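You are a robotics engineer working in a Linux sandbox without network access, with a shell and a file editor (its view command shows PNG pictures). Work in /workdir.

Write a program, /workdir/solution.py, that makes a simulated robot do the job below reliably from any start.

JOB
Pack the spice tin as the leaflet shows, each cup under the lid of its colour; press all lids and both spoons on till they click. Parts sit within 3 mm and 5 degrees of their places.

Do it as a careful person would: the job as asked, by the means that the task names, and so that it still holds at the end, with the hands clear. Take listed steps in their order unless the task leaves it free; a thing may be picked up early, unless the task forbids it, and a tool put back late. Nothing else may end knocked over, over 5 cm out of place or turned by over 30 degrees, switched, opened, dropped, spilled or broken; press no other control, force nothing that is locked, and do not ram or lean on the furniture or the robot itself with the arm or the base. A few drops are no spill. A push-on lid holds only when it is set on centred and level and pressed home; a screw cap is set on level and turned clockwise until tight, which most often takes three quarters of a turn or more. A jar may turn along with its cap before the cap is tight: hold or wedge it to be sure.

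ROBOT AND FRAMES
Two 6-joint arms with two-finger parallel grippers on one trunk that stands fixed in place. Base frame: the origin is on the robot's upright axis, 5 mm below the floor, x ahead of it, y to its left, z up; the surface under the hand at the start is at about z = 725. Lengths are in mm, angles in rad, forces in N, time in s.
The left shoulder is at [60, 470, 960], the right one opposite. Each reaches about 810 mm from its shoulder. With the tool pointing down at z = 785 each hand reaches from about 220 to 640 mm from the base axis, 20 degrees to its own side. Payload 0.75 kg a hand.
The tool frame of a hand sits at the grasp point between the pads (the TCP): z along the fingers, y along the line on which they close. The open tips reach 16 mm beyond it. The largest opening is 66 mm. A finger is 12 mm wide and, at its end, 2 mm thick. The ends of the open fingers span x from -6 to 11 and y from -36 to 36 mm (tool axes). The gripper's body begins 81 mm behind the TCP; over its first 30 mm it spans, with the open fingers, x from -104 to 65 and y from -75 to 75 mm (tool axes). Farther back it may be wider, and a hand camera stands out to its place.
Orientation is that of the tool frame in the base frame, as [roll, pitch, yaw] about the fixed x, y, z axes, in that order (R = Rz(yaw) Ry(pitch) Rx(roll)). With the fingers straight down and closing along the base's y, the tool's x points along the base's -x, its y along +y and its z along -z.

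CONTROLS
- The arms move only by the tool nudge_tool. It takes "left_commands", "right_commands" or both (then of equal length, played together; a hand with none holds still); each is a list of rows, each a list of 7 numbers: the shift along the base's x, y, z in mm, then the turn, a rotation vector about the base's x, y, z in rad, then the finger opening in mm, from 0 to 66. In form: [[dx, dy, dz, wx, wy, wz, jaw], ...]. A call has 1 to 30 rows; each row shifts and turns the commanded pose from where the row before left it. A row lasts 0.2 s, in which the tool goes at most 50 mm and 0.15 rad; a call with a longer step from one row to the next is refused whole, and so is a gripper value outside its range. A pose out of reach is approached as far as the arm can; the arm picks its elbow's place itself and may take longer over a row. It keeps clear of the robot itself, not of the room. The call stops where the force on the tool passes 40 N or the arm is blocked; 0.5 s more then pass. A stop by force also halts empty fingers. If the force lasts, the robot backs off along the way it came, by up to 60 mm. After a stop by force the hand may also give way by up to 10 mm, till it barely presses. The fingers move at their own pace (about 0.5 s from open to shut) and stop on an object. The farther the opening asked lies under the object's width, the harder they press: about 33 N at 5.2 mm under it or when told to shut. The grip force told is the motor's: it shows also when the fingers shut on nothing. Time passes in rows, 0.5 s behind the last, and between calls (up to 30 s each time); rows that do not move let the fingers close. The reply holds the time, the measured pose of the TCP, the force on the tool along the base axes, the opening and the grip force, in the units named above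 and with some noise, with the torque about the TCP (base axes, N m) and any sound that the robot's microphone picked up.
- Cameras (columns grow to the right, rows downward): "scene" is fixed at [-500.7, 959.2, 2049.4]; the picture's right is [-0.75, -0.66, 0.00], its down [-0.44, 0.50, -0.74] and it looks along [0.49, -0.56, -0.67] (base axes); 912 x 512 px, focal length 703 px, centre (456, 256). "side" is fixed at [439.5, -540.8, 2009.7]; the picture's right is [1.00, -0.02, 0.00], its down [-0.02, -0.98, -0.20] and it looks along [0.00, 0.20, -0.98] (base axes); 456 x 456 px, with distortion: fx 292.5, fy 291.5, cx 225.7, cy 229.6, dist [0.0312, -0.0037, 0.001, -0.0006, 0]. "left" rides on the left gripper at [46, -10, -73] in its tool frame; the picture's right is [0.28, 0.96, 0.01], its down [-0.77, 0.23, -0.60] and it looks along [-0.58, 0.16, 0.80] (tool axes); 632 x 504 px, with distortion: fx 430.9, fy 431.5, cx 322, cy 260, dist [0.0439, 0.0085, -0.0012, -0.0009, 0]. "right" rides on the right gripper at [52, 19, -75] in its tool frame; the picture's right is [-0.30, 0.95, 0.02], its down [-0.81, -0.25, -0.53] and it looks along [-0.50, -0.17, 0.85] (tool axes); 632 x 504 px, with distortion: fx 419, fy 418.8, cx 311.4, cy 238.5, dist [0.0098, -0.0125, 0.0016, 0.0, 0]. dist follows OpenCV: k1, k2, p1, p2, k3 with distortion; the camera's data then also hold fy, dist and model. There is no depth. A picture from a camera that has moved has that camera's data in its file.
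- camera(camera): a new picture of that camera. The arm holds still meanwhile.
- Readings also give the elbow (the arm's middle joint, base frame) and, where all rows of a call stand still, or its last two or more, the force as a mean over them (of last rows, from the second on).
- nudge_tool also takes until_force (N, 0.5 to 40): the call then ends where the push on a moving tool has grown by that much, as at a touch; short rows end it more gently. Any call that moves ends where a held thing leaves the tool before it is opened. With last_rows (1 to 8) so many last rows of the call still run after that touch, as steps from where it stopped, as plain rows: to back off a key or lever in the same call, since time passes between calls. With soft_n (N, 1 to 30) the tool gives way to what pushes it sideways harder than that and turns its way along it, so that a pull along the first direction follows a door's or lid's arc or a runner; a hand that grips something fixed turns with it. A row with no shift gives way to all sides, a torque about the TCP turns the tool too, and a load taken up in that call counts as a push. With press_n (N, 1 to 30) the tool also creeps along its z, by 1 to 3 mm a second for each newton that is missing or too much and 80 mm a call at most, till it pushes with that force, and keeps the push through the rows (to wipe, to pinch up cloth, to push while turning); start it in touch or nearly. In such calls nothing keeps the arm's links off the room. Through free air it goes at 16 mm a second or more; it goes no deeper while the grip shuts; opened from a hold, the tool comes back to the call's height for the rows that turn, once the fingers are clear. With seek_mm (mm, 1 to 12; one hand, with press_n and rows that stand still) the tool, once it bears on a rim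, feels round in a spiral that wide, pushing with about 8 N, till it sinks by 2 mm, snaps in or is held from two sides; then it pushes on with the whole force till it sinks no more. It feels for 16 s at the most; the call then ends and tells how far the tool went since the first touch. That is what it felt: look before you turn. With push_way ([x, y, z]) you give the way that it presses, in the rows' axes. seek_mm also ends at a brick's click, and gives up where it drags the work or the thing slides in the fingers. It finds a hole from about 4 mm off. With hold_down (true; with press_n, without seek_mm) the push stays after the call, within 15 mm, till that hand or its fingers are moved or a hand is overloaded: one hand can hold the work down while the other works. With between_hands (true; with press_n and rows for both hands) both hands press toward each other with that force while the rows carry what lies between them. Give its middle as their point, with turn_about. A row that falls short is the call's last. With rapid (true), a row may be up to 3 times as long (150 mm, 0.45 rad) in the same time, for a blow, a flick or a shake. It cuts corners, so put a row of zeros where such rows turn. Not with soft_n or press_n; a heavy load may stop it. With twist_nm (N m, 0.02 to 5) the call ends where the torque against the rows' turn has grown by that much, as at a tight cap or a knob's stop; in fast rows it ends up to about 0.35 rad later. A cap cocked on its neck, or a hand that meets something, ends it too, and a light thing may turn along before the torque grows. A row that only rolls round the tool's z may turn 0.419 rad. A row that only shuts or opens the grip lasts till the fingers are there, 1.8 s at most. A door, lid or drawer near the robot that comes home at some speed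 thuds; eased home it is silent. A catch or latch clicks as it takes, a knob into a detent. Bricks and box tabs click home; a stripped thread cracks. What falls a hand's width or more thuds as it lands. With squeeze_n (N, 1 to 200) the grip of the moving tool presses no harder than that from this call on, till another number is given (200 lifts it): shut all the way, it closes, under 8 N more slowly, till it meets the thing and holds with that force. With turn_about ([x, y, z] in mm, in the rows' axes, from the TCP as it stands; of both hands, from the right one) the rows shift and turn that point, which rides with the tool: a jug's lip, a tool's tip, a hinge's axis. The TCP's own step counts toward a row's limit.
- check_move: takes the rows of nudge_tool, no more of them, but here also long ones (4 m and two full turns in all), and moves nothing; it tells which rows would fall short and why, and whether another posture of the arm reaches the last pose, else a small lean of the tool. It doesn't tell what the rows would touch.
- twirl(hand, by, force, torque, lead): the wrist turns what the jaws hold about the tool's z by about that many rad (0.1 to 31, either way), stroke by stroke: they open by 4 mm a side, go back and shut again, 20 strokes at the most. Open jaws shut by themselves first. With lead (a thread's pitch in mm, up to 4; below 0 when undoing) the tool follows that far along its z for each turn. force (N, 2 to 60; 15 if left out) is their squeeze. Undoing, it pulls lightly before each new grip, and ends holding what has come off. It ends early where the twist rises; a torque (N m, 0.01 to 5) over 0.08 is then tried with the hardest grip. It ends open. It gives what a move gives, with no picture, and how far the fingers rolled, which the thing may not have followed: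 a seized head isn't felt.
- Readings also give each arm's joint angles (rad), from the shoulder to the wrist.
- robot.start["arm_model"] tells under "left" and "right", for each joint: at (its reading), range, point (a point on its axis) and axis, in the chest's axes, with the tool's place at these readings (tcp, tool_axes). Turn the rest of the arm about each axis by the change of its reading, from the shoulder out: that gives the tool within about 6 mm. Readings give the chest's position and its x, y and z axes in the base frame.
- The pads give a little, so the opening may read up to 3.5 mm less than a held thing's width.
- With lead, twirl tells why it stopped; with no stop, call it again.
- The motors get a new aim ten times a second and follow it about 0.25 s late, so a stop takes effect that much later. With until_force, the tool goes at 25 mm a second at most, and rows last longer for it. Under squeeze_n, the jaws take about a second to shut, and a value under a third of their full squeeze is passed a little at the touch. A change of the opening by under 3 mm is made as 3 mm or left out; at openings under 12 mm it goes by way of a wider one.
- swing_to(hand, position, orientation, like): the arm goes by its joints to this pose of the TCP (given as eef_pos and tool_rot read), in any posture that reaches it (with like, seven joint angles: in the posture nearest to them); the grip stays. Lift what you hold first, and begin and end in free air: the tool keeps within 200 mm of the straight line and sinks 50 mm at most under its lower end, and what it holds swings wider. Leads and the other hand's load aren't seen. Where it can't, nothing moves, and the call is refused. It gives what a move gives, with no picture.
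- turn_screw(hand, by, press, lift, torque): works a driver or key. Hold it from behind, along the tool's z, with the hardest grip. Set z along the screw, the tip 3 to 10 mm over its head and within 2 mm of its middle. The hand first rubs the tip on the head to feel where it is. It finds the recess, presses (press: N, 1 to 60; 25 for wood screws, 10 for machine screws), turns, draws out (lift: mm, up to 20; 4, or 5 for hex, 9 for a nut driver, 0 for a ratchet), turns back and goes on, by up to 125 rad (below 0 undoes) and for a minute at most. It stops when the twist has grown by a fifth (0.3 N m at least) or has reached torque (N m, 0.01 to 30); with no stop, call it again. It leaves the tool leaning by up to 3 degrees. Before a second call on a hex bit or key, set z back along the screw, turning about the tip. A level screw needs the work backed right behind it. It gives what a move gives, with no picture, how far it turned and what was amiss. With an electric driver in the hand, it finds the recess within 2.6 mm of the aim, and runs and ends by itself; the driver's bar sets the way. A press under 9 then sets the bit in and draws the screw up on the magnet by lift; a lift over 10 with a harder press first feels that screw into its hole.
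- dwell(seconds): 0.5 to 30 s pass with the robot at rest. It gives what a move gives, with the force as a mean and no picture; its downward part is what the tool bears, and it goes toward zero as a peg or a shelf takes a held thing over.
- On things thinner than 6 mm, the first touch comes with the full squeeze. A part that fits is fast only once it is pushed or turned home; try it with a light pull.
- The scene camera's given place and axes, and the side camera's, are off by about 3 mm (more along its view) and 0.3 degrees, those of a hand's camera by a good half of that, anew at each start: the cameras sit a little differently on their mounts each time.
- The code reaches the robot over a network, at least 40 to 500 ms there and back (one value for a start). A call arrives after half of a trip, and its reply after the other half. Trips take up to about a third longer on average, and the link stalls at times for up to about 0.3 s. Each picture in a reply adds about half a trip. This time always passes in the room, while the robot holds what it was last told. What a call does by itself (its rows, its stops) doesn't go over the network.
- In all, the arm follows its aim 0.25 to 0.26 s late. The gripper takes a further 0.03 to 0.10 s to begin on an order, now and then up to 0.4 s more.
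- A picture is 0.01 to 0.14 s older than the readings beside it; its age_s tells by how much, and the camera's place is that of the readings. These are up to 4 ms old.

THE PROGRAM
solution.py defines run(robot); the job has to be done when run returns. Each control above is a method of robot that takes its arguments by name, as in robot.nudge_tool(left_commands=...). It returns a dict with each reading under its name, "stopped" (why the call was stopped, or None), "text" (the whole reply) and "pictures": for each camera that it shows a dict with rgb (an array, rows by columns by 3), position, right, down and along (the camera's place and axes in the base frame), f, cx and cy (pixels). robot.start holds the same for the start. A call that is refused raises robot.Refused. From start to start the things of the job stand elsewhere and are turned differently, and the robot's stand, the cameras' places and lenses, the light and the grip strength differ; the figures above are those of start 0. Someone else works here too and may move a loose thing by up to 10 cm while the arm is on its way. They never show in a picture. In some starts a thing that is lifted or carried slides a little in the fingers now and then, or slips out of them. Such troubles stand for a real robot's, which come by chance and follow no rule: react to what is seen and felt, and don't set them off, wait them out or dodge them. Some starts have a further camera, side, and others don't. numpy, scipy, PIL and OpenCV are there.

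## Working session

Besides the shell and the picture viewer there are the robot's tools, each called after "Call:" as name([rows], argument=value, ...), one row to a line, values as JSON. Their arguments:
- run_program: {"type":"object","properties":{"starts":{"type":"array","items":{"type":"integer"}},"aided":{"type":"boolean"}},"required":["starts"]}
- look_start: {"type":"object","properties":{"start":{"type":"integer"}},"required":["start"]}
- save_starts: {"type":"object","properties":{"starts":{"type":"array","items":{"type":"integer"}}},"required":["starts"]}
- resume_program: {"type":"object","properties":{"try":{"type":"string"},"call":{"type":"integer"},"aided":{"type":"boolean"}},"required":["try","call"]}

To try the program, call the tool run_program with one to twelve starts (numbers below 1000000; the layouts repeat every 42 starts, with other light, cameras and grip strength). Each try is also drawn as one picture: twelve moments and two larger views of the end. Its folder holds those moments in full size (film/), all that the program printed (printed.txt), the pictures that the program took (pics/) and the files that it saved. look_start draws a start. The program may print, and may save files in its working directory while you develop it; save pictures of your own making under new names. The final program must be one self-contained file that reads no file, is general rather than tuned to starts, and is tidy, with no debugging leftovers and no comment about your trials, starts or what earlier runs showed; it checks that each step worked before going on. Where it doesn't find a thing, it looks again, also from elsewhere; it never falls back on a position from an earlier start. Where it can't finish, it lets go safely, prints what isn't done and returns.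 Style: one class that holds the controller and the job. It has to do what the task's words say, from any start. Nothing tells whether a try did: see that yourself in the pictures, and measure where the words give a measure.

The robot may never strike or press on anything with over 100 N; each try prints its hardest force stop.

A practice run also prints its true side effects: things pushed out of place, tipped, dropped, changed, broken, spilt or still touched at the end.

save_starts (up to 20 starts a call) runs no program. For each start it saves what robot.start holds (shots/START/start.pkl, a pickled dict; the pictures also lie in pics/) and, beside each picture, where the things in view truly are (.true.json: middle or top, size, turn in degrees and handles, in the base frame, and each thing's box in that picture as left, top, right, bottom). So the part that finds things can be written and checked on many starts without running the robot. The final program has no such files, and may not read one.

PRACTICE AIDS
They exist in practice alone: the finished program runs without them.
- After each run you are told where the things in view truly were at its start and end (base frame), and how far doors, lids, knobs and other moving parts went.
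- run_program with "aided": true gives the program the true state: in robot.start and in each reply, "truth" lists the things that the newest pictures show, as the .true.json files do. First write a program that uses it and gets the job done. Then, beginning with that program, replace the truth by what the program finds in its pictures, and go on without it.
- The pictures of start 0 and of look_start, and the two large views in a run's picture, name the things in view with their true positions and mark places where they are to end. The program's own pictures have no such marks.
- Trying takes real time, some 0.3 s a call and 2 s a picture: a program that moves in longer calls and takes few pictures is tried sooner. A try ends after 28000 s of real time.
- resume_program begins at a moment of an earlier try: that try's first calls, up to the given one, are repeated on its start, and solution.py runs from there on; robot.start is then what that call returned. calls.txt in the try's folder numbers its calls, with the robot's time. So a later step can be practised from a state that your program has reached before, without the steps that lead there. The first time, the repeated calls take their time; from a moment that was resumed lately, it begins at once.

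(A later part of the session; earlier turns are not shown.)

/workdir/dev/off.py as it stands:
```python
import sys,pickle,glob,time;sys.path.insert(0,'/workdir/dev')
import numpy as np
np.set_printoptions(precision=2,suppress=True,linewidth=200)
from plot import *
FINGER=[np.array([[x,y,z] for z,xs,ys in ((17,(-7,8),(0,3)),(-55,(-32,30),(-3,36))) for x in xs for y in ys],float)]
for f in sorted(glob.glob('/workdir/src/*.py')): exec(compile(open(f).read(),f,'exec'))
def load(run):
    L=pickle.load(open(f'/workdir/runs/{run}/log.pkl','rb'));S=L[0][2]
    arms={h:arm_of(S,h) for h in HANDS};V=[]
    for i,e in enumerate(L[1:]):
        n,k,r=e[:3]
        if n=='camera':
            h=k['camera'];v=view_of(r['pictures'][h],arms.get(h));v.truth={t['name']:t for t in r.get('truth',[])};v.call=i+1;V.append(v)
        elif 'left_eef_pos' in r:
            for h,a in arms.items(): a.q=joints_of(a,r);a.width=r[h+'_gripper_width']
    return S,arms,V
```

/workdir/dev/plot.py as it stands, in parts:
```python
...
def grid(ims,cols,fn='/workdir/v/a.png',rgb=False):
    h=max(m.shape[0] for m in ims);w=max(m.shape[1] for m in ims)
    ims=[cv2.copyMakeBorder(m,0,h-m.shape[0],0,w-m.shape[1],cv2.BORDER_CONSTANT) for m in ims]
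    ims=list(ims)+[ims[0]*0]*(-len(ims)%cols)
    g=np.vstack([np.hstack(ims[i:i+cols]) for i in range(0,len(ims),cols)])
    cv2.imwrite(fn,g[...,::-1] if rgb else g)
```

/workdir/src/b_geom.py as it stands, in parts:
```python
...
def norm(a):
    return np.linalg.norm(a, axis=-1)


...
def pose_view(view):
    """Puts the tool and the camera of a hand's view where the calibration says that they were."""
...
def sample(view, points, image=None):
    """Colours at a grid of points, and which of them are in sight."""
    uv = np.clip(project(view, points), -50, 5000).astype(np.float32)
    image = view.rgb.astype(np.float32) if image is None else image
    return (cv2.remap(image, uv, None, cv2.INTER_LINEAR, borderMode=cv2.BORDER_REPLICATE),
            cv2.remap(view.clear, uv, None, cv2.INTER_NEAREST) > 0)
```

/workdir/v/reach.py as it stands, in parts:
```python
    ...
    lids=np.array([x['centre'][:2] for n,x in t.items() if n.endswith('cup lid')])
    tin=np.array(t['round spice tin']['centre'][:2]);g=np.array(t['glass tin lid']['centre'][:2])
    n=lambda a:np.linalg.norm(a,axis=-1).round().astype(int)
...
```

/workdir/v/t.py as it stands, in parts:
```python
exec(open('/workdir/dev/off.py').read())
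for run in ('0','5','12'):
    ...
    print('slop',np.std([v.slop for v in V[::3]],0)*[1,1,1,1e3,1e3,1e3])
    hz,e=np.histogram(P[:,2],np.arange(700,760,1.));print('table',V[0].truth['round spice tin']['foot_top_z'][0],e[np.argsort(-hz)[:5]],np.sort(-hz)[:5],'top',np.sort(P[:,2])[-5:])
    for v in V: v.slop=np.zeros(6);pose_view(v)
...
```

```bash
cd /workdir && cat > dev/tomo.py <<'EOF'
exec(open('/workdir/dev/off.py').read())
st=int(sys.argv[1])
S,arms,V=load(f'006_start{st}')
errs,pts=pickle.load(open(f'/workdir/v/cal{st}.pkl','rb'))
for h,e in zip(HANDS,errs): arms[h].errors=e
V=[v for v in V if v.arm]
if st==0: V=[v for v in V if v.call>52]
for v in V:
    pose_view(v)
    g=cv2.GaussianBlur(v.rgb.astype(np.float32),(0,0),0.7)
    m=np.sqrt((cv2.Sobel(g,-1,1,0)**2+cv2.Sobel(g,-1,0,1)**2).sum(2))/8
    v.e=(m/(cv2.GaussianBlur(m,(0,0),3)+3)).astype(np.float32)
T={}
for v in V: T.update(v.truth)
A=np.linspace(0,2*np.pi,48,endpoint=False)
def tomo(c,rs,zs,VV):
    R,Z=np.meshgrid(rs,zs);P=(np.r_[c,0]+R.ravel()[:,None,None]*way(A)+Z.ravel()[:,None,None]*UP)
    s=0;n=0
    for v in VV:
        e,ok=sample(v,P,v.e);s=s+(e*ok).sum(1);n=n+ok.sum(1)
    return (s/np.maximum(n,1)).reshape(R.shape)
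ims=[]
for name,hand,r0,r1 in (('round spice tin','right',65,95),('masala cup','right',10,35),('cardamom cup','right',10,35),('orange cup lid','left',0,30),('green cup lid','left',0,30),('glass tin lid','left',0,20),('glass tin lid','left',60,100)):
    t=T[name];c=np.array(t['centre'][:2]);z0,z1=t['foot_top_z'];Rr=t['size'][0]/2
    VV=sorted([v for v in V if v.arm.hand==hand and sample(v,(np.array(t['centre'])+Rr*way(A))[None],v.e)[1].mean()>.5],key=lambda v:norm(v.C-t['centre']))[:30]
    for stp in (1,.5,.25,.12):
        cand=[c+stp*np.array([i,j]) for i in (-1,0,1) for j in (-1,0,1)]
        c=max(cand,key=lambda c:tomo(c,np.arange(Rr-(20 if 'glass' in name else 4),Rr+1,.4),np.arange(z0+2,z0+18,.5) if 'lid' in name else np.arange(z1-4,z1+4,.5),VV[::2]).max())
    rs=np.arange(r0,r1,.25);zs=np.arange(z1+6,z0-6,-.25)
    if 'spice' in name: zs=np.arange(z1+6,z0-6,-.5);rs=np.arange(r0,r1,.5)
    M=tomo(c,rs,zs,VV)
    from scipy.ndimage import maximum_filter
    pk=np.argwhere((M==maximum_filter(M,7))&(M>0.45*M.max()+.55*M.min()))
    print(name,len(VV),c-t['centre'][:2],t['size'],[(float(rs[j]),float(zs[i]-z0),round(float(M[i,j]),2)) for i,j in pk])
    k=6 if 'spice' in name else 3
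    im=cv2.applyColorMap(cv2.resize(((M-M.min())/(M.max()-M.min())*255).astype(np.uint8),None,fx=k,fy=k),cv2.COLORMAP_TURBO)
    for z in range(0,int(z1-z0)+5,5): cv2.putText(im,'-%d'%z,(0,int((z1+6-z0-z)*12)+4),0,.4,(255,255,255))
    for r in range(r0,r1,5): cv2.putText(im,'|%d'%r,((r-r0)*12,12),0,.4,(255,255,255))
    ims.append(im)
grid(ims,4)
EOF
time python dev/tomo.py 0
```

```text
round spice tin 25 [1.87 1.12] [173.0, 173.0, 58.0] [(83.0, 62.5, 1.06), (89.0, 60.0, 0.8), (75.5, 19.0, 0.72), (83.5, 13.0, 0.76), (77.5, 11.5, 0.69), (82.5, 5.5, 0.88)]
masala cup 17 [1.87 0.37] [54.0, 54.0, 36.0] [(24.5, 42.0, 0.78), (22.0, 41.5, 0.82), (27.25, 41.5, 0.8), (28.5, 38.25, 0.79), (19.0, 37.25, 0.82), (21.75, 37.0, 0.8), (29.25, 36.75, 0.79), (24.75, 36.25, 0.75), (23.5, 34.0, 0.77), (27.25, 32.5, 0.76), (31.25, 30.5, 0.71), (20.75, 28.25, 0.78), (16.75, 28.0, 0.66), (29.0, 28.0, 0.73), (16.25, 26.5, 0.66), (26.5, 25.75, 0.73), (24.25, 20.5, 0.7), (24.75, 18.75, 0.7), (18.25, 18.25, 0.7), (21.5, 18.25, 0.71), (15.0, 18.0, 0.65), (14.75, 17.0, 0.65), (26.0, 16.75, 0.72), (14.25, 14.0, 0.65), (18.0, 13.5, 0.68), (14.0, 13.0, 0.65), (25.5, 12.25, 0.7), (13.75, 11.75, 0.65), (17.75, 10.75, 0.68), (13.25, 10.25, 0.65), (17.5, 9.75, 0.68), (23.0, 9.75, 0.72), (26.5, 6.25, 0.69), (11.5, 5.75, 0.63), (17.5, 5.25, 0.66), (26.5, 5.0, 0.69), (11.75, 4.75, 0.63), (14.75, 4.5, 0.63), (21.25, 3.75, 0.68), (17.25, 2.75, 0.66), (24.0, 0.5, 0.71), (17.25, -1.75, 0.67), (20.5, -3.25, 0.67), (13.5, -3.5, 0.64), (10.75, -4.25, 0.68), (13.25, -5.75, 0.64), (17.25, -5.75, 0.67), (21.5, -5.75, 0.68)]
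cardamom cup 23 [1.87 1.87] [54.0, 54.0, 36.0] [(26.25, 42.0, 0.91), (30.5, 38.75, 0.8), (28.25, 37.25, 0.86), (19.25, 36.5, 0.93), (21.5, 35.5, 0.81), (14.25, 28.75, 0.76), (21.25, 28.75, 0.92), (28.5, 28.0, 0.69), (15.75, 25.75, 0.74), (11.25, 24.75, 0.68), (18.5, 23.75, 0.75), (10.25, 23.25, 0.7), (13.25, 22.5, 0.71), (32.5, 20.75, 0.69), (28.0, 20.5, 0.68), (11.0, 20.25, 0.73), (15.75, 20.0, 0.72), (10.0, 19.0, 0.73), (30.5, 16.25, 0.79), (13.5, 16.0, 0.74), (10.0, 11.25, 0.73), (22.0, 7.0, 0.79), (24.25, -0.5, 0.76), (23.0, -4.5, 0.75), (14.25, -5.75, 0.72)]
orange cup lid 7 [1.87 1.62] [53.0, 53.0, 19.0] [(29.75, 25.0, 0.65), (28.0, 23.0, 0.72), (7.75, 20.25, 0.78), (4.25, 18.5, 0.78), (10.75, 15.0, 0.54), (4.5, 12.5, 0.7), (28.75, 12.25, 0.92), (8.5, 11.5, 0.71), (4.25, 11.25, 0.7), (28.75, 8.75, 0.97), (24.25, 8.5, 0.68), (9.25, 7.5, 0.7), (4.0, 0.75, 0.66), (7.0, -0.5, 0.54), (3.75, -1.5, 0.65), (7.0, -2.75, 0.54), (0.0, -5.5, 0.98), (27.5, -5.5, 0.51)]
green cup lid 30 [1.87 1.37] [53.0, 53.0, 19.0] [(6.0, 25.0, 0.86), (8.25, 21.75, 0.73), (0.0, 16.0, 1.07), (27.25, 13.25, 0.94), (28.5, 11.0, 0.93), (5.25, 10.0, 0.67), (0.0, 9.25, 0.58), (3.0, 6.25, 0.63), (0.0, 5.5, 0.68), (1.0, 2.75, 0.68), (24.5, 2.25, 0.57), (23.0, 1.25, 0.57), (22.75, -1.0, 0.56), (0.0, -2.0, 0.62), (22.0, -5.75, 0.53)]
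glass tin lid 22 [1.87 1.87] [182.0, 182.0, 35.0] [(17.0, 41.0, 0.55), (14.25, 39.25, 0.8), (6.5, 38.75, 0.55), (9.25, 34.75, 0.63), (16.25, 33.5, 0.84), (7.75, 33.25, 0.66), (0.0, 28.75, 0.56), (1.5, 28.0, 0.59), (3.75, 27.75, 0.62), (0.25, 26.75, 0.59), (13.25, 25.25, 0.47), (0.0, 24.75, 0.52), (16.5, 24.25, 0.61), (5.0, 23.5, 0.48), (8.75, 23.25, 0.6), (19.25, 23.25, 0.61), (8.5, 20.0, 0.62), (16.5, 18.25, 0.7), (0.0, 17.25, 0.58), (19.75, 17.0, 0.52), (0.0, 16.25, 0.58), (7.25, 12.75, 0.75), (8.75, 8.25, 0.58), (19.75, 6.25, 0.51), (0.0, 6.0, 0.89), (6.0, 4.25, 0.66), (16.75, 4.25, 0.52), (8.25, 3.0, 0.64), (12.5, 0.25, 0.53), (0.0, -0.5, 0.7), (5.25, -1.25, 0.7), (17.75, -3.0, 0.54), (7.5, -4.0, 0.66), (4.25, -5.75, 0.7), (15.0, -5.75, 0.54)]
glass tin lid 22 [1.87 1.87] [182.0, 182.0, 35.0] [(61.25, 40.75, 0.73), (78.25, 40.5, 0.63), (81.0, 38.25, 0.61), (63.0, 38.0, 0.73), (60.0, 35.75, 0.64), (79.75, 35.25, 0.71), (85.5, 35.25, 0.57), (82.25, 32.75, 0.67), (98.25, 32.25, 0.58), (83.75, 31.75, 0.69), (66.0, 31.5, 0.78), (81.5, 29.5, 0.66), (99.75, 29.5, 0.57), (96.25, 28.5, 0.59), (89.25, 28.25, 0.58), (85.5, 27.5, 0.72), (99.0, 27.5, 0.59), (70.5, 27.25, 0.67), (64.0, 27.0, 0.62), (67.5, 26.5, 0.74), (93.75, 24.25, 0.65), (72.25, 22.25, 0.71), (97.75, 22.0, 0.6), (88.5, 21.75, 0.77), (61.25, 20.75, 0.66), (68.75, 17.5, 0.81), (99.75, 17.0, 0.61), (91.75, 15.75, 1.04), (64.75, 13.0, 0.57), (69.0, 12.75, 0.81), (77.25, 11.75, 0.83), (99.25, 9.75, 0.73), (66.75, 8.5, 0.65), (82.0, 6.5, 0.67), (63.5, 5.5, 0.58), (64.25, 4.0, 0.58), (69.25, 3.5, 0.62), (90.25, 2.25, 0.58), (71.0, 1.75, 0.62), (92.5, 0.75, 0.6), (96.5, 0.75, 0.57), (77.0, -2.0, 0.71), (72.75, -3.5, 0.62), (78.75, -4.75, 0.7), (81.25, -5.75, 0.66), (86.75, -5.75, 0.66)]
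real	0m15.210s
user	0m13.295s
sys	0m2.551s
```

View /workdir/v/a.png

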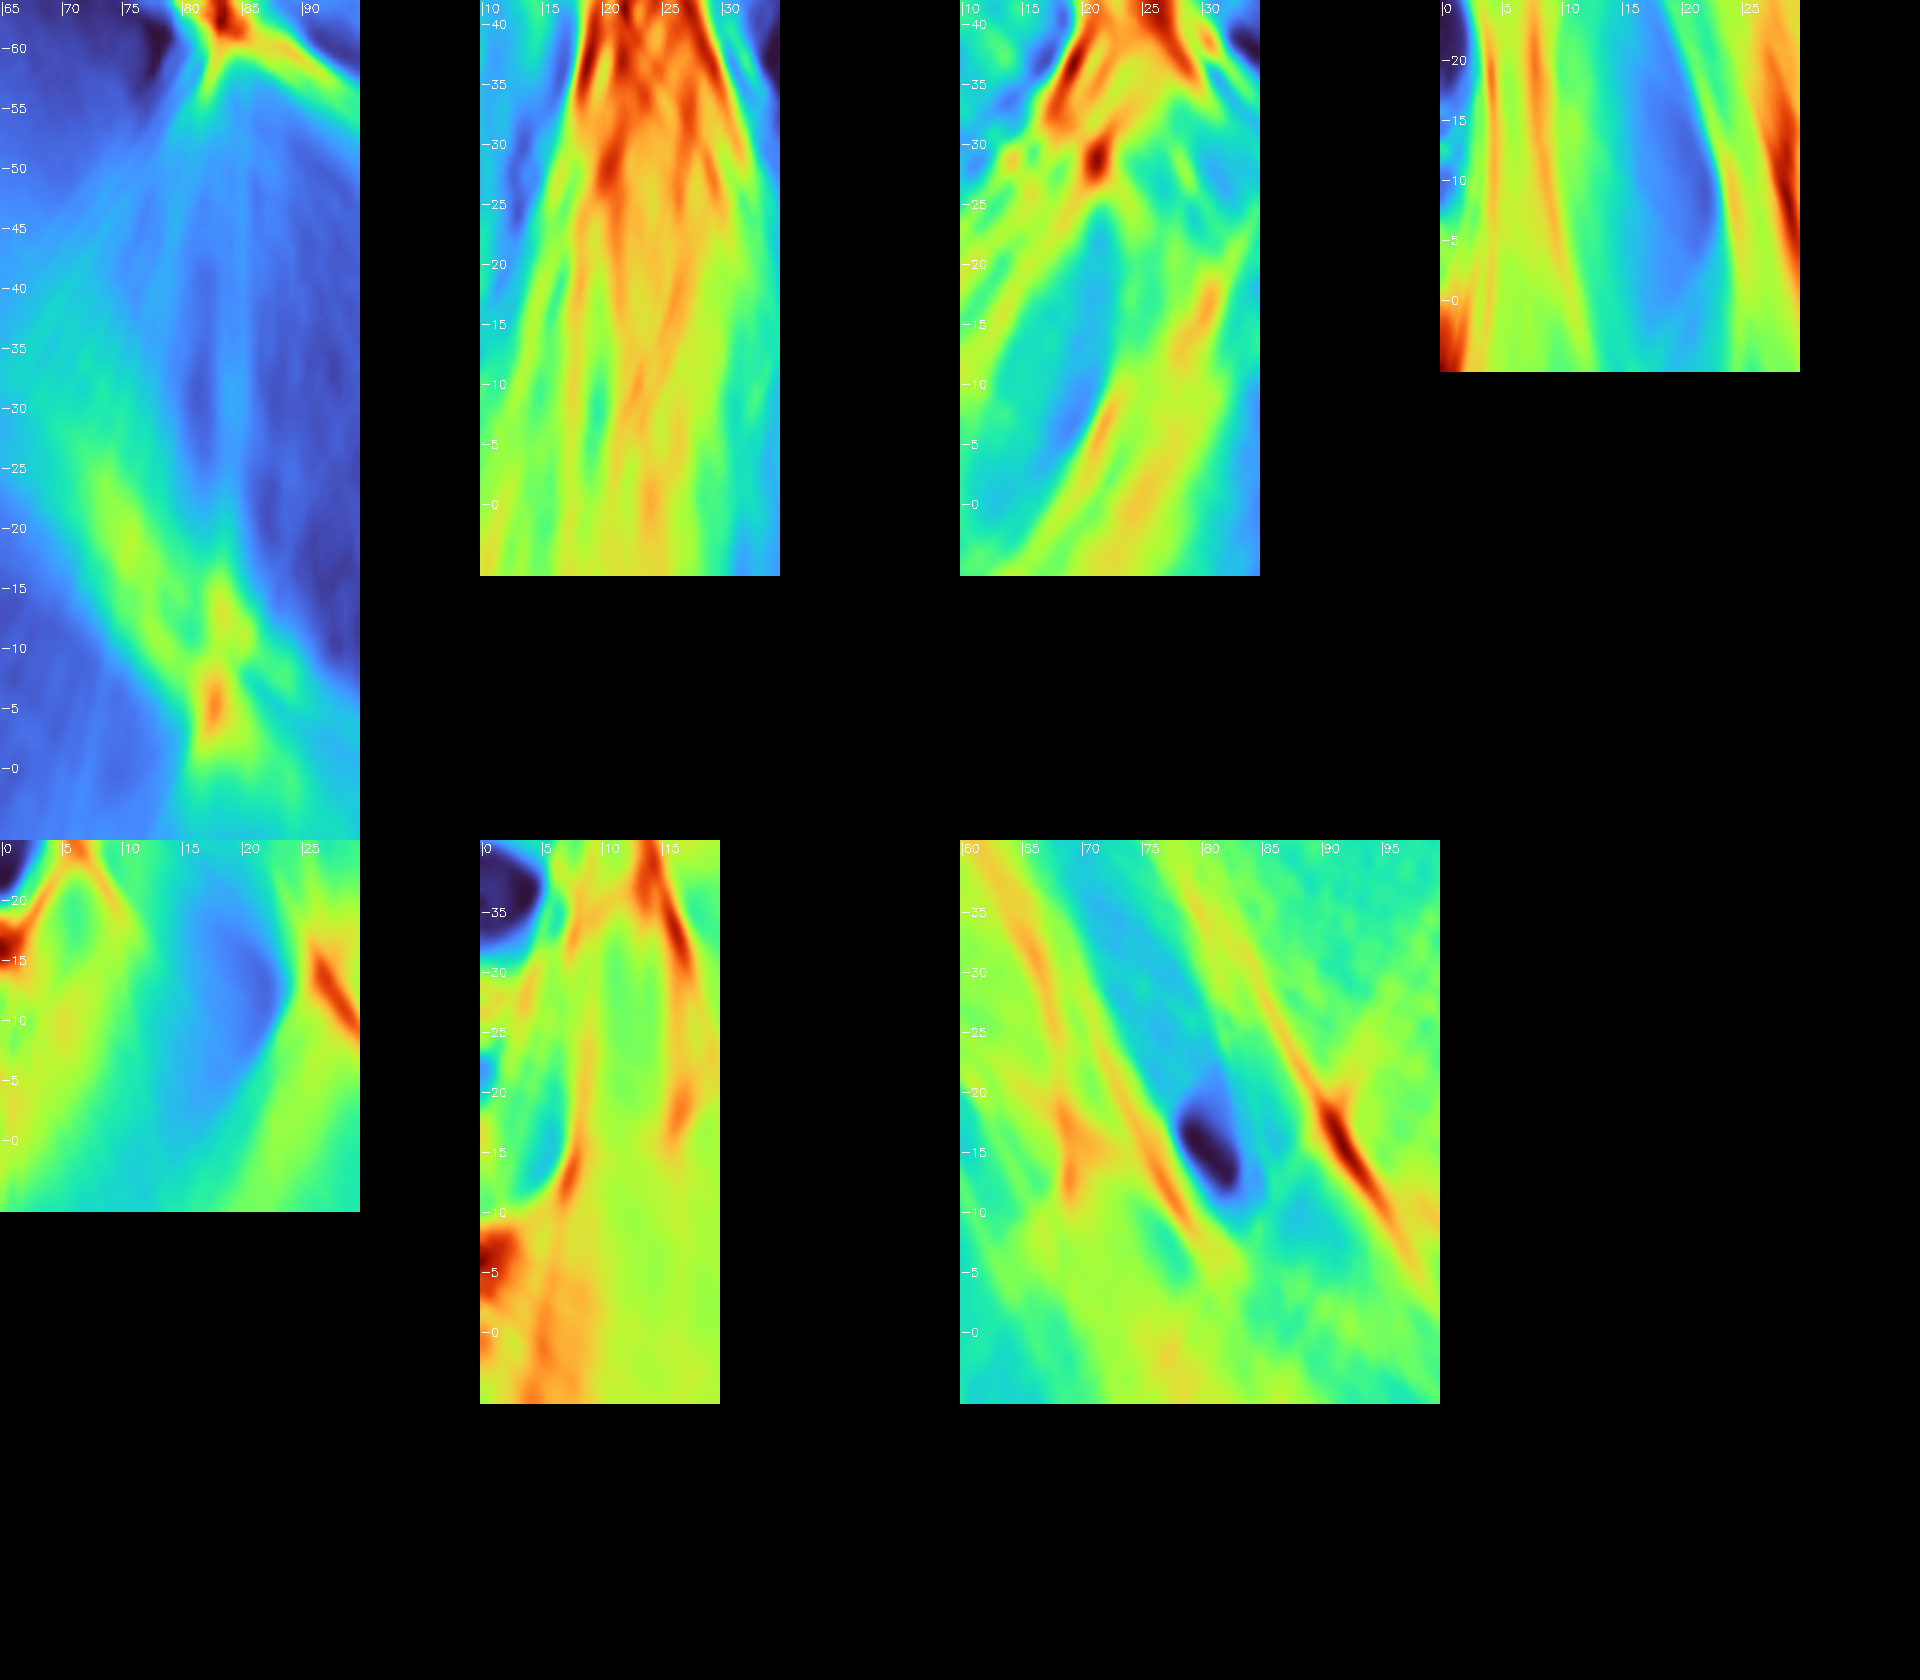

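```bash
cd /workdir && python - <<'EOF'
s=open('dev/tomo.py').read()
s=s.replace("for stp in (1,.5,.25,.12):","for stp in (3,2,1.5,1,1,.5,.5,.25,.12):").replace("np.arange(z0+2,z0+18,.5) if 'lid' in name else np.arange(z1-4,z1+4,.5)","np.arange(z0+2,z0+22,.5) if 'lid' in name else np.arange(z1-8,z1+8,.5)")
s=s.replace("z1+6","z1+10").replace("0.45*M.max()+.55*M.min()","0.55*M.max()+.45*M.min()")
open('dev/tomo.py','w').write(s)
EOF
for s in 12 5 0; do python dev/tomo.py $s; done
```

```text
round spice tin 30 [ 0.75 -4.38] [182.0, 182.0, 61.0] [(91.0, 59.0, 1.58)]
masala cup 30 [ 0.   -4.87] [56.0, 56.0, 38.0] [(25.25, 36.0, 1.93)]
cardamom cup 11 [-0.25 -4.88] [56.0, 56.0, 38.0] [(25.5, 34.25, 1.76), (27.5, 29.5, 1.2)]
orange cup lid 12 [ 4.25 -3.38] [56.0, 56.0, 20.0] [(6.5, 18.25, 1.12), (27.75, 7.0, 1.56)]
green cup lid 30 [ 4.12 -4.25] [56.0, 56.0, 20.0] [(6.5, 18.25, 1.27), (27.75, 7.25, 1.58)]
glass tin lid 24 [ 2.25 -3.63] [191.0, 191.0, 37.0] [(12.5, 34.0, 1.65), (12.5, 14.25, 1.08)]
round spice tin 27 [-9.5   2.25] [161.0, 161.0, 54.0] [(80.0, 51.5, 1.75)]
masala cup 30 [-8.25  2.75] [50.0, 50.0, 33.0] [(22.25, 32.0, 1.95)]
cardamom cup 22 [-6.5   2.25] [50.0, 50.0, 33.0] [(22.25, 32.0, 1.94)]
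orange cup lid 30 [ 3.88 -1.63] [50.0, 50.0, 18.0] [(0.0, 27.0, 0.83), (11.5, 16.5, 0.62), (18.5, 10.25, 0.64), (9.25, 4.75, 0.72), (21.5, 4.0, 0.69)]
green cup lid 30 [ 0.12 -0.25] [50.0, 50.0, 18.0] [(2.25, 27.0, 0.68), (12.0, 27.0, 0.61), (6.5, 26.5, 0.61), (9.0, 26.25, 0.61), (0.0, 25.5, 0.68), (4.5, 24.5, 0.63), (7.25, 24.0, 0.61), (11.0, 23.25, 0.62), (5.25, 21.75, 0.63), (12.0, 21.0, 0.62), (6.25, 19.5, 0.63), (9.0, 17.75, 0.64), (7.75, 15.25, 0.65), (17.25, 12.5, 0.67), (20.0, 6.5, 0.69), (12.0, 4.75, 0.73), (0.0, 4.25, 0.6), (21.0, 4.25, 0.69), (17.75, 3.0, 0.61), (19.25, -0.25, 0.59), (14.75, -1.0, 0.66), (0.0, -2.5, 0.63), (19.5, -2.75, 0.59), (0.0, -5.25, 0.59)]
glass tin lid 30 [-3.12  3.25] [169.0, 169.0, 33.0] [(1.25, 42.0, 0.82), (18.5, 40.5, 0.55), (2.0, 38.75, 0.85), (18.5, 37.75, 0.56), (0.0, 35.75, 0.74), (18.5, 35.0, 0.57), (14.25, 29.25, 0.54), (4.0, 29.0, 0.86), (15.5, 27.5, 0.54), (18.0, 27.5, 0.59), (13.5, 22.5, 0.56), (12.5, 20.25, 0.57), (13.75, 18.5, 0.57), (7.25, 13.75, 0.56), (12.0, 12.5, 0.68), (6.25, 12.0, 0.55), (18.25, 11.25, 0.71), (7.0, 6.25, 0.56), (9.5, 5.5, 0.6), (7.0, 5.0, 0.56), (13.0, 2.25, 0.6), (17.75, 1.25, 0.68), (11.5, -0.25, 0.6), (7.0, -1.0, 0.58), (10.0, -3.25, 0.58), (16.75, -5.25, 0.62), (10.25, -5.5, 0.59), (12.75, -5.75, 0.68)]
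glass tin lid 30 [-3.12  3.25] [169.0, 169.0, 33.0] [(72.0, 32.5, 0.68), (72.25, 31.25, 0.68), (68.75, 27.75, 0.7), (72.75, 26.25, 0.7), (70.25, 22.0, 0.73), (87.0, 21.0, 0.68), (88.0, 17.5, 0.7), (88.25, 16.0, 0.7), (75.25, 10.0, 0.91), (89.25, 10.0, 0.78), (61.5, 9.0, 0.85), (84.75, 3.5, 0.7), (91.0, 3.25, 0.8), (88.75, -1.0, 0.69), (62.75, -4.75, 0.68), (66.25, -5.25, 0.74), (73.0, -5.5, 0.69), (88.75, -5.5, 0.7), (90.5, -5.75, 0.72)]
round spice tin 25 [6.37 2.37] [173.0, 173.0, 58.0] [(83.0, 59.0, 1.17), (86.5, 58.5, 1.64)]
masala cup 17 [7.25 2.75] [54.0, 54.0, 36.0] [(24.0, 36.5, 1.99)]
cardamom cup 23 [7.13 2.  ] [54.0, 54.0, 36.0] [(24.0, 36.75, 1.91), (27.0, 36.75, 1.22)]
orange cup lid 7 [4.62 1.63] [53.0, 53.0, 19.0] [(6.25, 19.25, 1.43), (26.5, 9.0, 1.73), (0.0, -5.75, 1.03)]
green cup lid 30 [5.13 2.25] [53.0, 53.0, 19.0] [(5.5, 21.5, 1.32), (6.25, 20.0, 1.44), (26.5, 9.5, 1.6)]
glass tin lid 22 [6.62 2.38] [182.0, 182.0, 35.0] [(11.75, 34.5, 1.69), (12.0, 15.0, 1.24)]
glass tin lid 22 [6.62 2.38] [182.0, 182.0, 35.0] [(88.0, 15.0, 1.88), (73.0, 14.75, 1.65), (73.25, 11.5, 1.35)]Traceback (most recent call last):
  File "/workdir/dev/tomo.py", line 31, in <module>
    M=tomo(c,rs,zs,VV)
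  File "/workdir/dev/tomo.py", line 20, in tomo
    e,ok=sample(v,P,v.e);s=s+(e*ok).sum(1);n=n+ok.sum(1)
         ~~~~~~^^^^^^^^^
  File "/workdir/src/b_geom.py", line 156, in sample
    return (cv2.remap(image, uv, None, cv2.INTER_LINEAR, borderMode=cv2.BORDER_REPLICATE),
            ~~~~~~~~~^^^^^^^^^^^^^^^^^^^^^^^^^^^^^^^^^^^^^^^^^^^^^^^^^^^^^^^^^^^^^^^^^^^^
cv2.error: OpenCV(4.12.0) /io/opencv/modules/imgproc/src/imgwarp.cpp:1713: error: (-215:Assertion failed) dst.cols < SHRT_MAX && dst.rows < SHRT_MAX && src.cols < SHRT_MAX && src.rows < SHRT_MAX in function 'remap'
```

View /workdir/v/a.png

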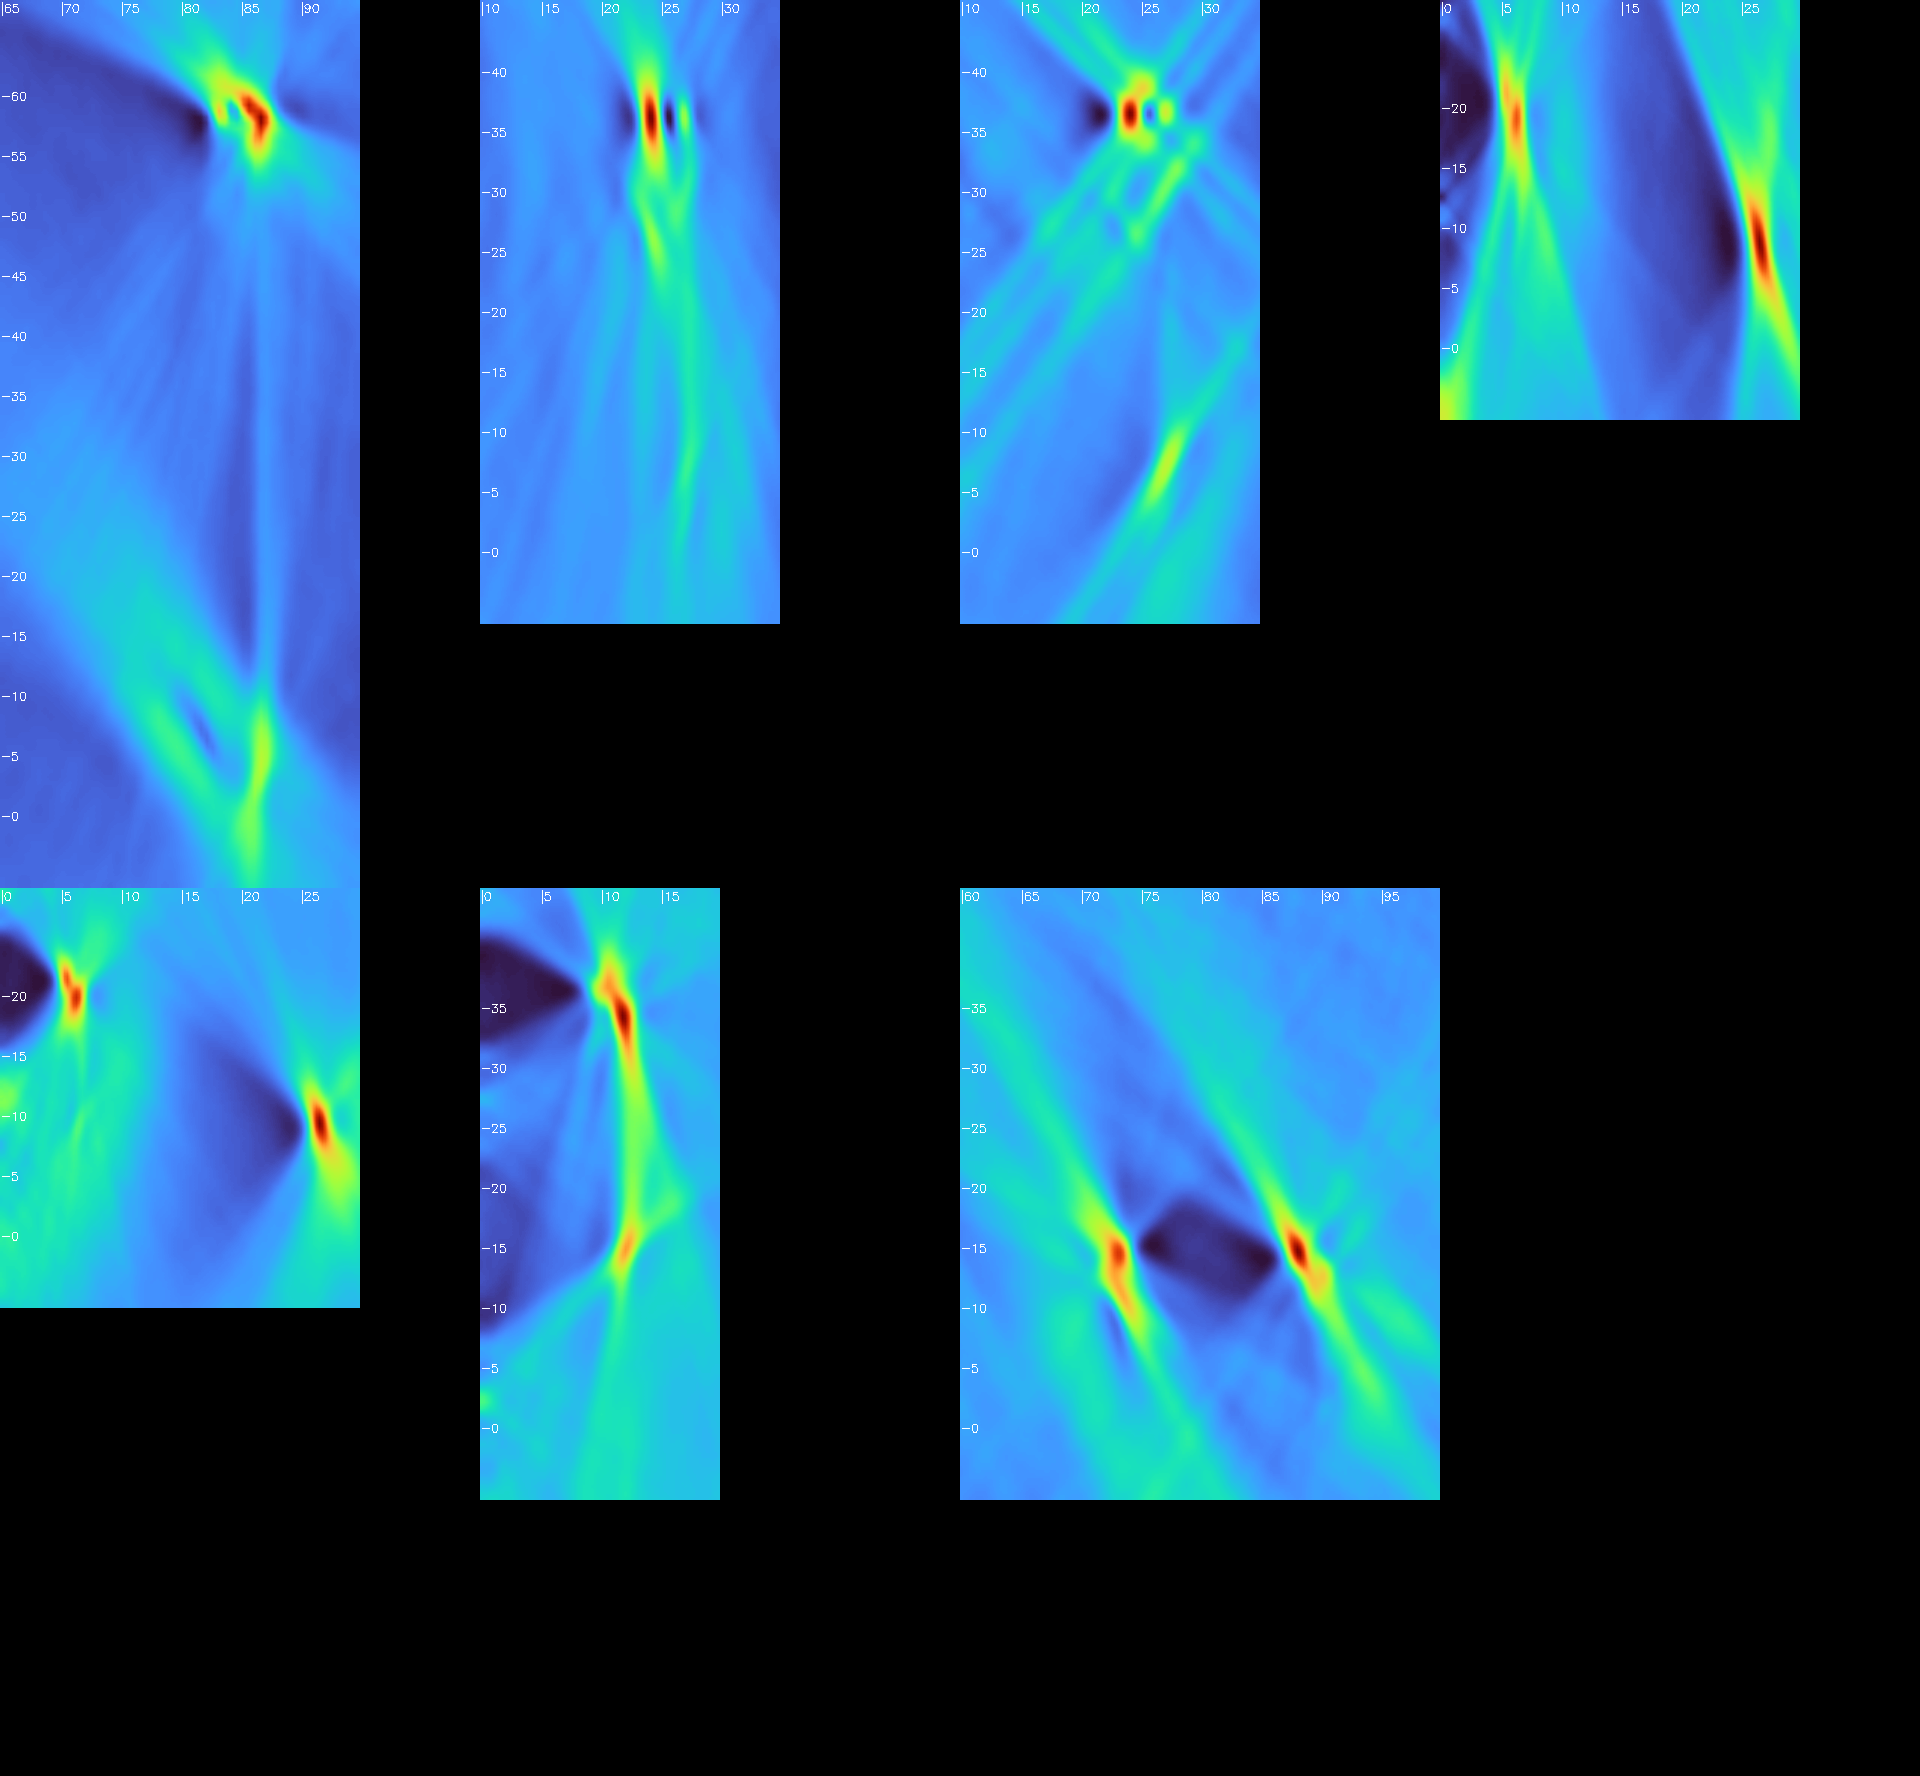

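```bash
cd /workdir && cat v/reach.py; python v/reach.py
```

```text
from PIL import Image
import pickle,json,numpy as np,cv2
L=np.array([60,470]);R=np.array([60,-470])
tiles=[]
for i in range(40):
    d=pickle.load(open(f'/workdir/shots/{i}/start.pkl','rb'))
    t=json.load(open(f'/workdir/shots/{i}/pics/000_scene.true.json'))['things']
    t={x['name']:x for x in t}
    cups=np.array([x['centre'][:2] for n,x in t.items() if n.endswith('cup')])
    lids=np.array([x['centre'][:2] for n,x in t.items() if n.endswith('cup lid')])
    tin=np.array(t['round spice tin']['centre'][:2]);g=np.array(t['glass tin lid']['centre'][:2])
    n=lambda a:np.linalg.norm(a,axis=-1).round().astype(int)
    print(i,'tin R,L',n(tin-R),n(tin-L),' glass R,L',n(g-R),n(g-L),' cups R',n(cups-R).min(),n(cups-R).max(),' lids L',n(lids-L).min(),n(lids-L).max(),'z',t['round spice tin']['foot_top_z'][0], 'tilt',max(x['tilt'] for x in t.values()), 'mingap',(np.sort(np.linalg.norm(cups[:,None]-cups,axis=-1),1)[:,1].min()-t['salt cup']['size'][0]).round())
    p=d['pictures']['side']
    if -p['along'][2]<-d['pictures']['scene']['along'][2]: p=d['pictures']['scene']
    s=2.2
    X,Y=np.meshgrid(np.arange(800,150,-s),np.arange(650,-700,-s),indexing='ij')
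    P=np.stack([X,Y,X*0+735],-1)-p['position']
    z=P@p['along'];u=P@p['right']/z;v=P@p['down']/z
    k=1+p.get('dist',[0])[0]*(u*u+v*v)
    im=cv2.remap(p['rgb'],(u*k*p['f']+p['cx']).astype('f'),(v*k*p['f']+p['cy']).astype('f'),cv2.INTER_CUBIC)
    for c in (L,R):
        cv2.circle(im,(int((650-c[1])/s),int((800-c[0])/s)),int(590/s),(255,0,0),1)
        cv2.circle(im,(int((650-c[1])/s),int((800-c[0])/s)),int(690/s),(0,255,255),1)
    cv2.putText(im,str(i),(5,25),0,1,(255,255,0),2)
    tiles.append(im)
sel=[0,2,7,8,9,10,21,24,25,27,29,30,36,11,34]
tiles=[tiles[i] for i in sel]
Image.fromarray(np.vstack([np.hstack(tiles[r*3:r*3+3]) for r in range(5)])).save('v/a.png')
0 tin R,L 499 702  glass R,L 703 563  cups R 348 519  lids L 392 554 z 725.0 tilt 0 mingap 12.0
1 tin R,L 581 668  glass R,L 734 466  cups R 363 522  lids L 243 395 z 724.0 tilt 0 mingap 16.0
2 tin R,L 455 776  glass R,L 622 639  cups R 252 393  lids L 496 640 z 719.0 tilt 0 mingap 17.0
3 tin R,L 547 676  glass R,L 690 501  cups R 304 472  lids L 282 426 z 714.0 tilt 0 mingap 12.0
4 tin R,L 608 547  glass R,L 812 397  cups R 340 502  lids L 254 401 z 721.0 tilt 0 mingap 16.0
5 tin R,L 622 585  glass R,L 820 433  cups R 340 515  lids L 258 393 z 711.0 tilt 0 mingap 16.0
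6 tin R,L 583 704  glass R,L 699 503  cups R 353 508  lids L 275 468 z 727.0 tilt 0 mingap 13.0
7 tin R,L 541 774  glass R,L 685 611  cups R 289 460  lids L 438 576 z 717.0 tilt 0 mingap 12.0
8 tin R,L 606 691  glass R,L 821 576  cups R 441 595  lids L 393 540 z 719.0 tilt 0 mingap 14.0
9 tin R,L 640 667  glass R,L 850 535  cups R 466 604  lids L 358 481 z 727.0 tilt 0 mingap 14.0
10 tin R,L 691 606  glass R,L 898 509  cups R 465 638  lids L 386 534 z 714.0 tilt 0 mingap 13.0
11 tin R,L 473 578  glass R,L 692 416  cups R 304 476  lids L 177 313 z 725.0 tilt 0 mingap 12.0
12 tin R,L 636 684  glass R,L 808 541  cups R 366 549  lids L 413 562 z 723.0 tilt 0 mingap 13.0
13 tin R,L 431 707  glass R,L 675 530  cups R 350 506  lids L 287 425 z 718.0 tilt 0 mingap 13.0
14 tin R,L 548 763  glass R,L 705 616  cups R 302 459  lids L 471 626 z 714.0 tilt 0 mingap 21.0
15 tin R,L 550 655  glass R,L 693 452  cups R 301 471  lids L 226 374 z 719.0 tilt 0 mingap 18.0
16 tin R,L 555 733  glass R,L 734 618  cups R 294 468  lids L 455 591 z 725.0 tilt 0 mingap 15.0
17 tin R,L 575 612  glass R,L 767 509  cups R 278 447  lids L 378 532 z 729.0 tilt 0 mingap 18.0
18 tin R,L 567 720  glass R,L 723 536  cups R 319 505  lids L 316 457 z 727.0 tilt 0 mingap 13.0
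19 tin R,L 616 646  glass R,L 798 504  cups R 479 617  lids L 300 447 z 713.0 tilt 0 mingap 14.0
20 tin R,L 516 680  glass R,L 713 567  cups R 270 448  lids L 373 532 z 712.0 tilt 0 mingap 18.0
21 tin R,L 584 713  glass R,L 818 580  cups R 333 517  lids L 452 601 z 710.0 tilt 0 mingap 12.0
22 tin R,L 533 777  glass R,L 690 621  cups R 303 462  lids L 432 568 z 715.0 tilt 0 mingap 12.0
23 tin R,L 654 707  glass R,L 840 576  cups R 394 564  lids L 415 556 z 726.0 tilt 0 mingap 15.0
24 tin R,L 651 761  glass R,L 819 610  cups R 397 598  lids L 486 623 z 720.0 tilt 0 mingap 14.0
25 tin R,L 619 807  glass R,L 709 602  cups R 478 616  lids L 317 496 z 718.0 tilt 0 mingap 13.0
26 tin R,L 514 748  glass R,L 707 622  cups R 278 431  lids L 471 625 z 729.0 tilt 0 mingap 13.0
27 tin R,L 576 735  glass R,L 818 618  cups R 464 604  lids L 427 564 z 718.0 tilt 0 mingap 13.0
28 tin R,L 620 650  glass R,L 815 494  cups R 495 635  lids L 310 456 z 711.0 tilt 0 mingap 11.0
29 tin R,L 666 567  glass R,L 891 489  cups R 396 562  lids L 343 473 z 715.0 tilt 0 mingap 16.0
30 tin R,L 679 573  glass R,L 833 414  cups R 475 627  lids L 204 356 z 718.0 tilt 0 mingap 13.0
31 tin R,L 501 695  glass R,L 739 595  cups R 298 499  lids L 410 555 z 718.0 tilt 0 mingap 15.0
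32 tin R,L 508 649  glass R,L 718 528  cups R 240 437  lids L 334 499 z 712.0 tilt 0 mingap 14.0
33 tin R,L 582 563  glass R,L 780 412  cups R 315 526  lids L 221 364 z 728.0 tilt 0 mingap 31.0
34 tin R,L 599 534  glass R,L 831 367  cups R 367 532  lids L 222 378 z 726.0 tilt 0 mingap 13.0
35 tin R,L 499 603  glass R,L 712 450  cups R 265 445  lids L 259 396 z 726.0 tilt 0 mingap 12.0
36 tin R,L 441 803  glass R,L 626 640  cups R 207 372  lids L 475 618 z 718.0 tilt 0 mingap 19.0
37 tin R,L 627 572  glass R,L 824 453  cups R 384 580  lids L 332 477 z 724.0 tilt 0 mingap 19.0
38 tin R,L 626 617  glass R,L 839 514  cups R 362 553  lids L 391 544 z 727.0 tilt 0 mingap 12.0
39 tin R,L 557 598  glass R,L 756 462  cups R 351 517  lids L 276 414 z 712.0 tilt 0 mingap 14.0
```

Call:
save_starts(starts=[42,66,47])

```text
shots/42: start.pkl, pics/000_scene.true.json, pics/000_right.true.json, pics/000_left.true.json, pics/000_side.true.json
shots/66: start.pkl, pics/000_scene.true.json, pics/000_right.true.json, pics/000_left.true.json, pics/000_side.true.json
shots/47: start.pkl, pics/000_scene.true.json, pics/000_right.true.json, pics/000_left.true.json, pics/000_side.true.json
```

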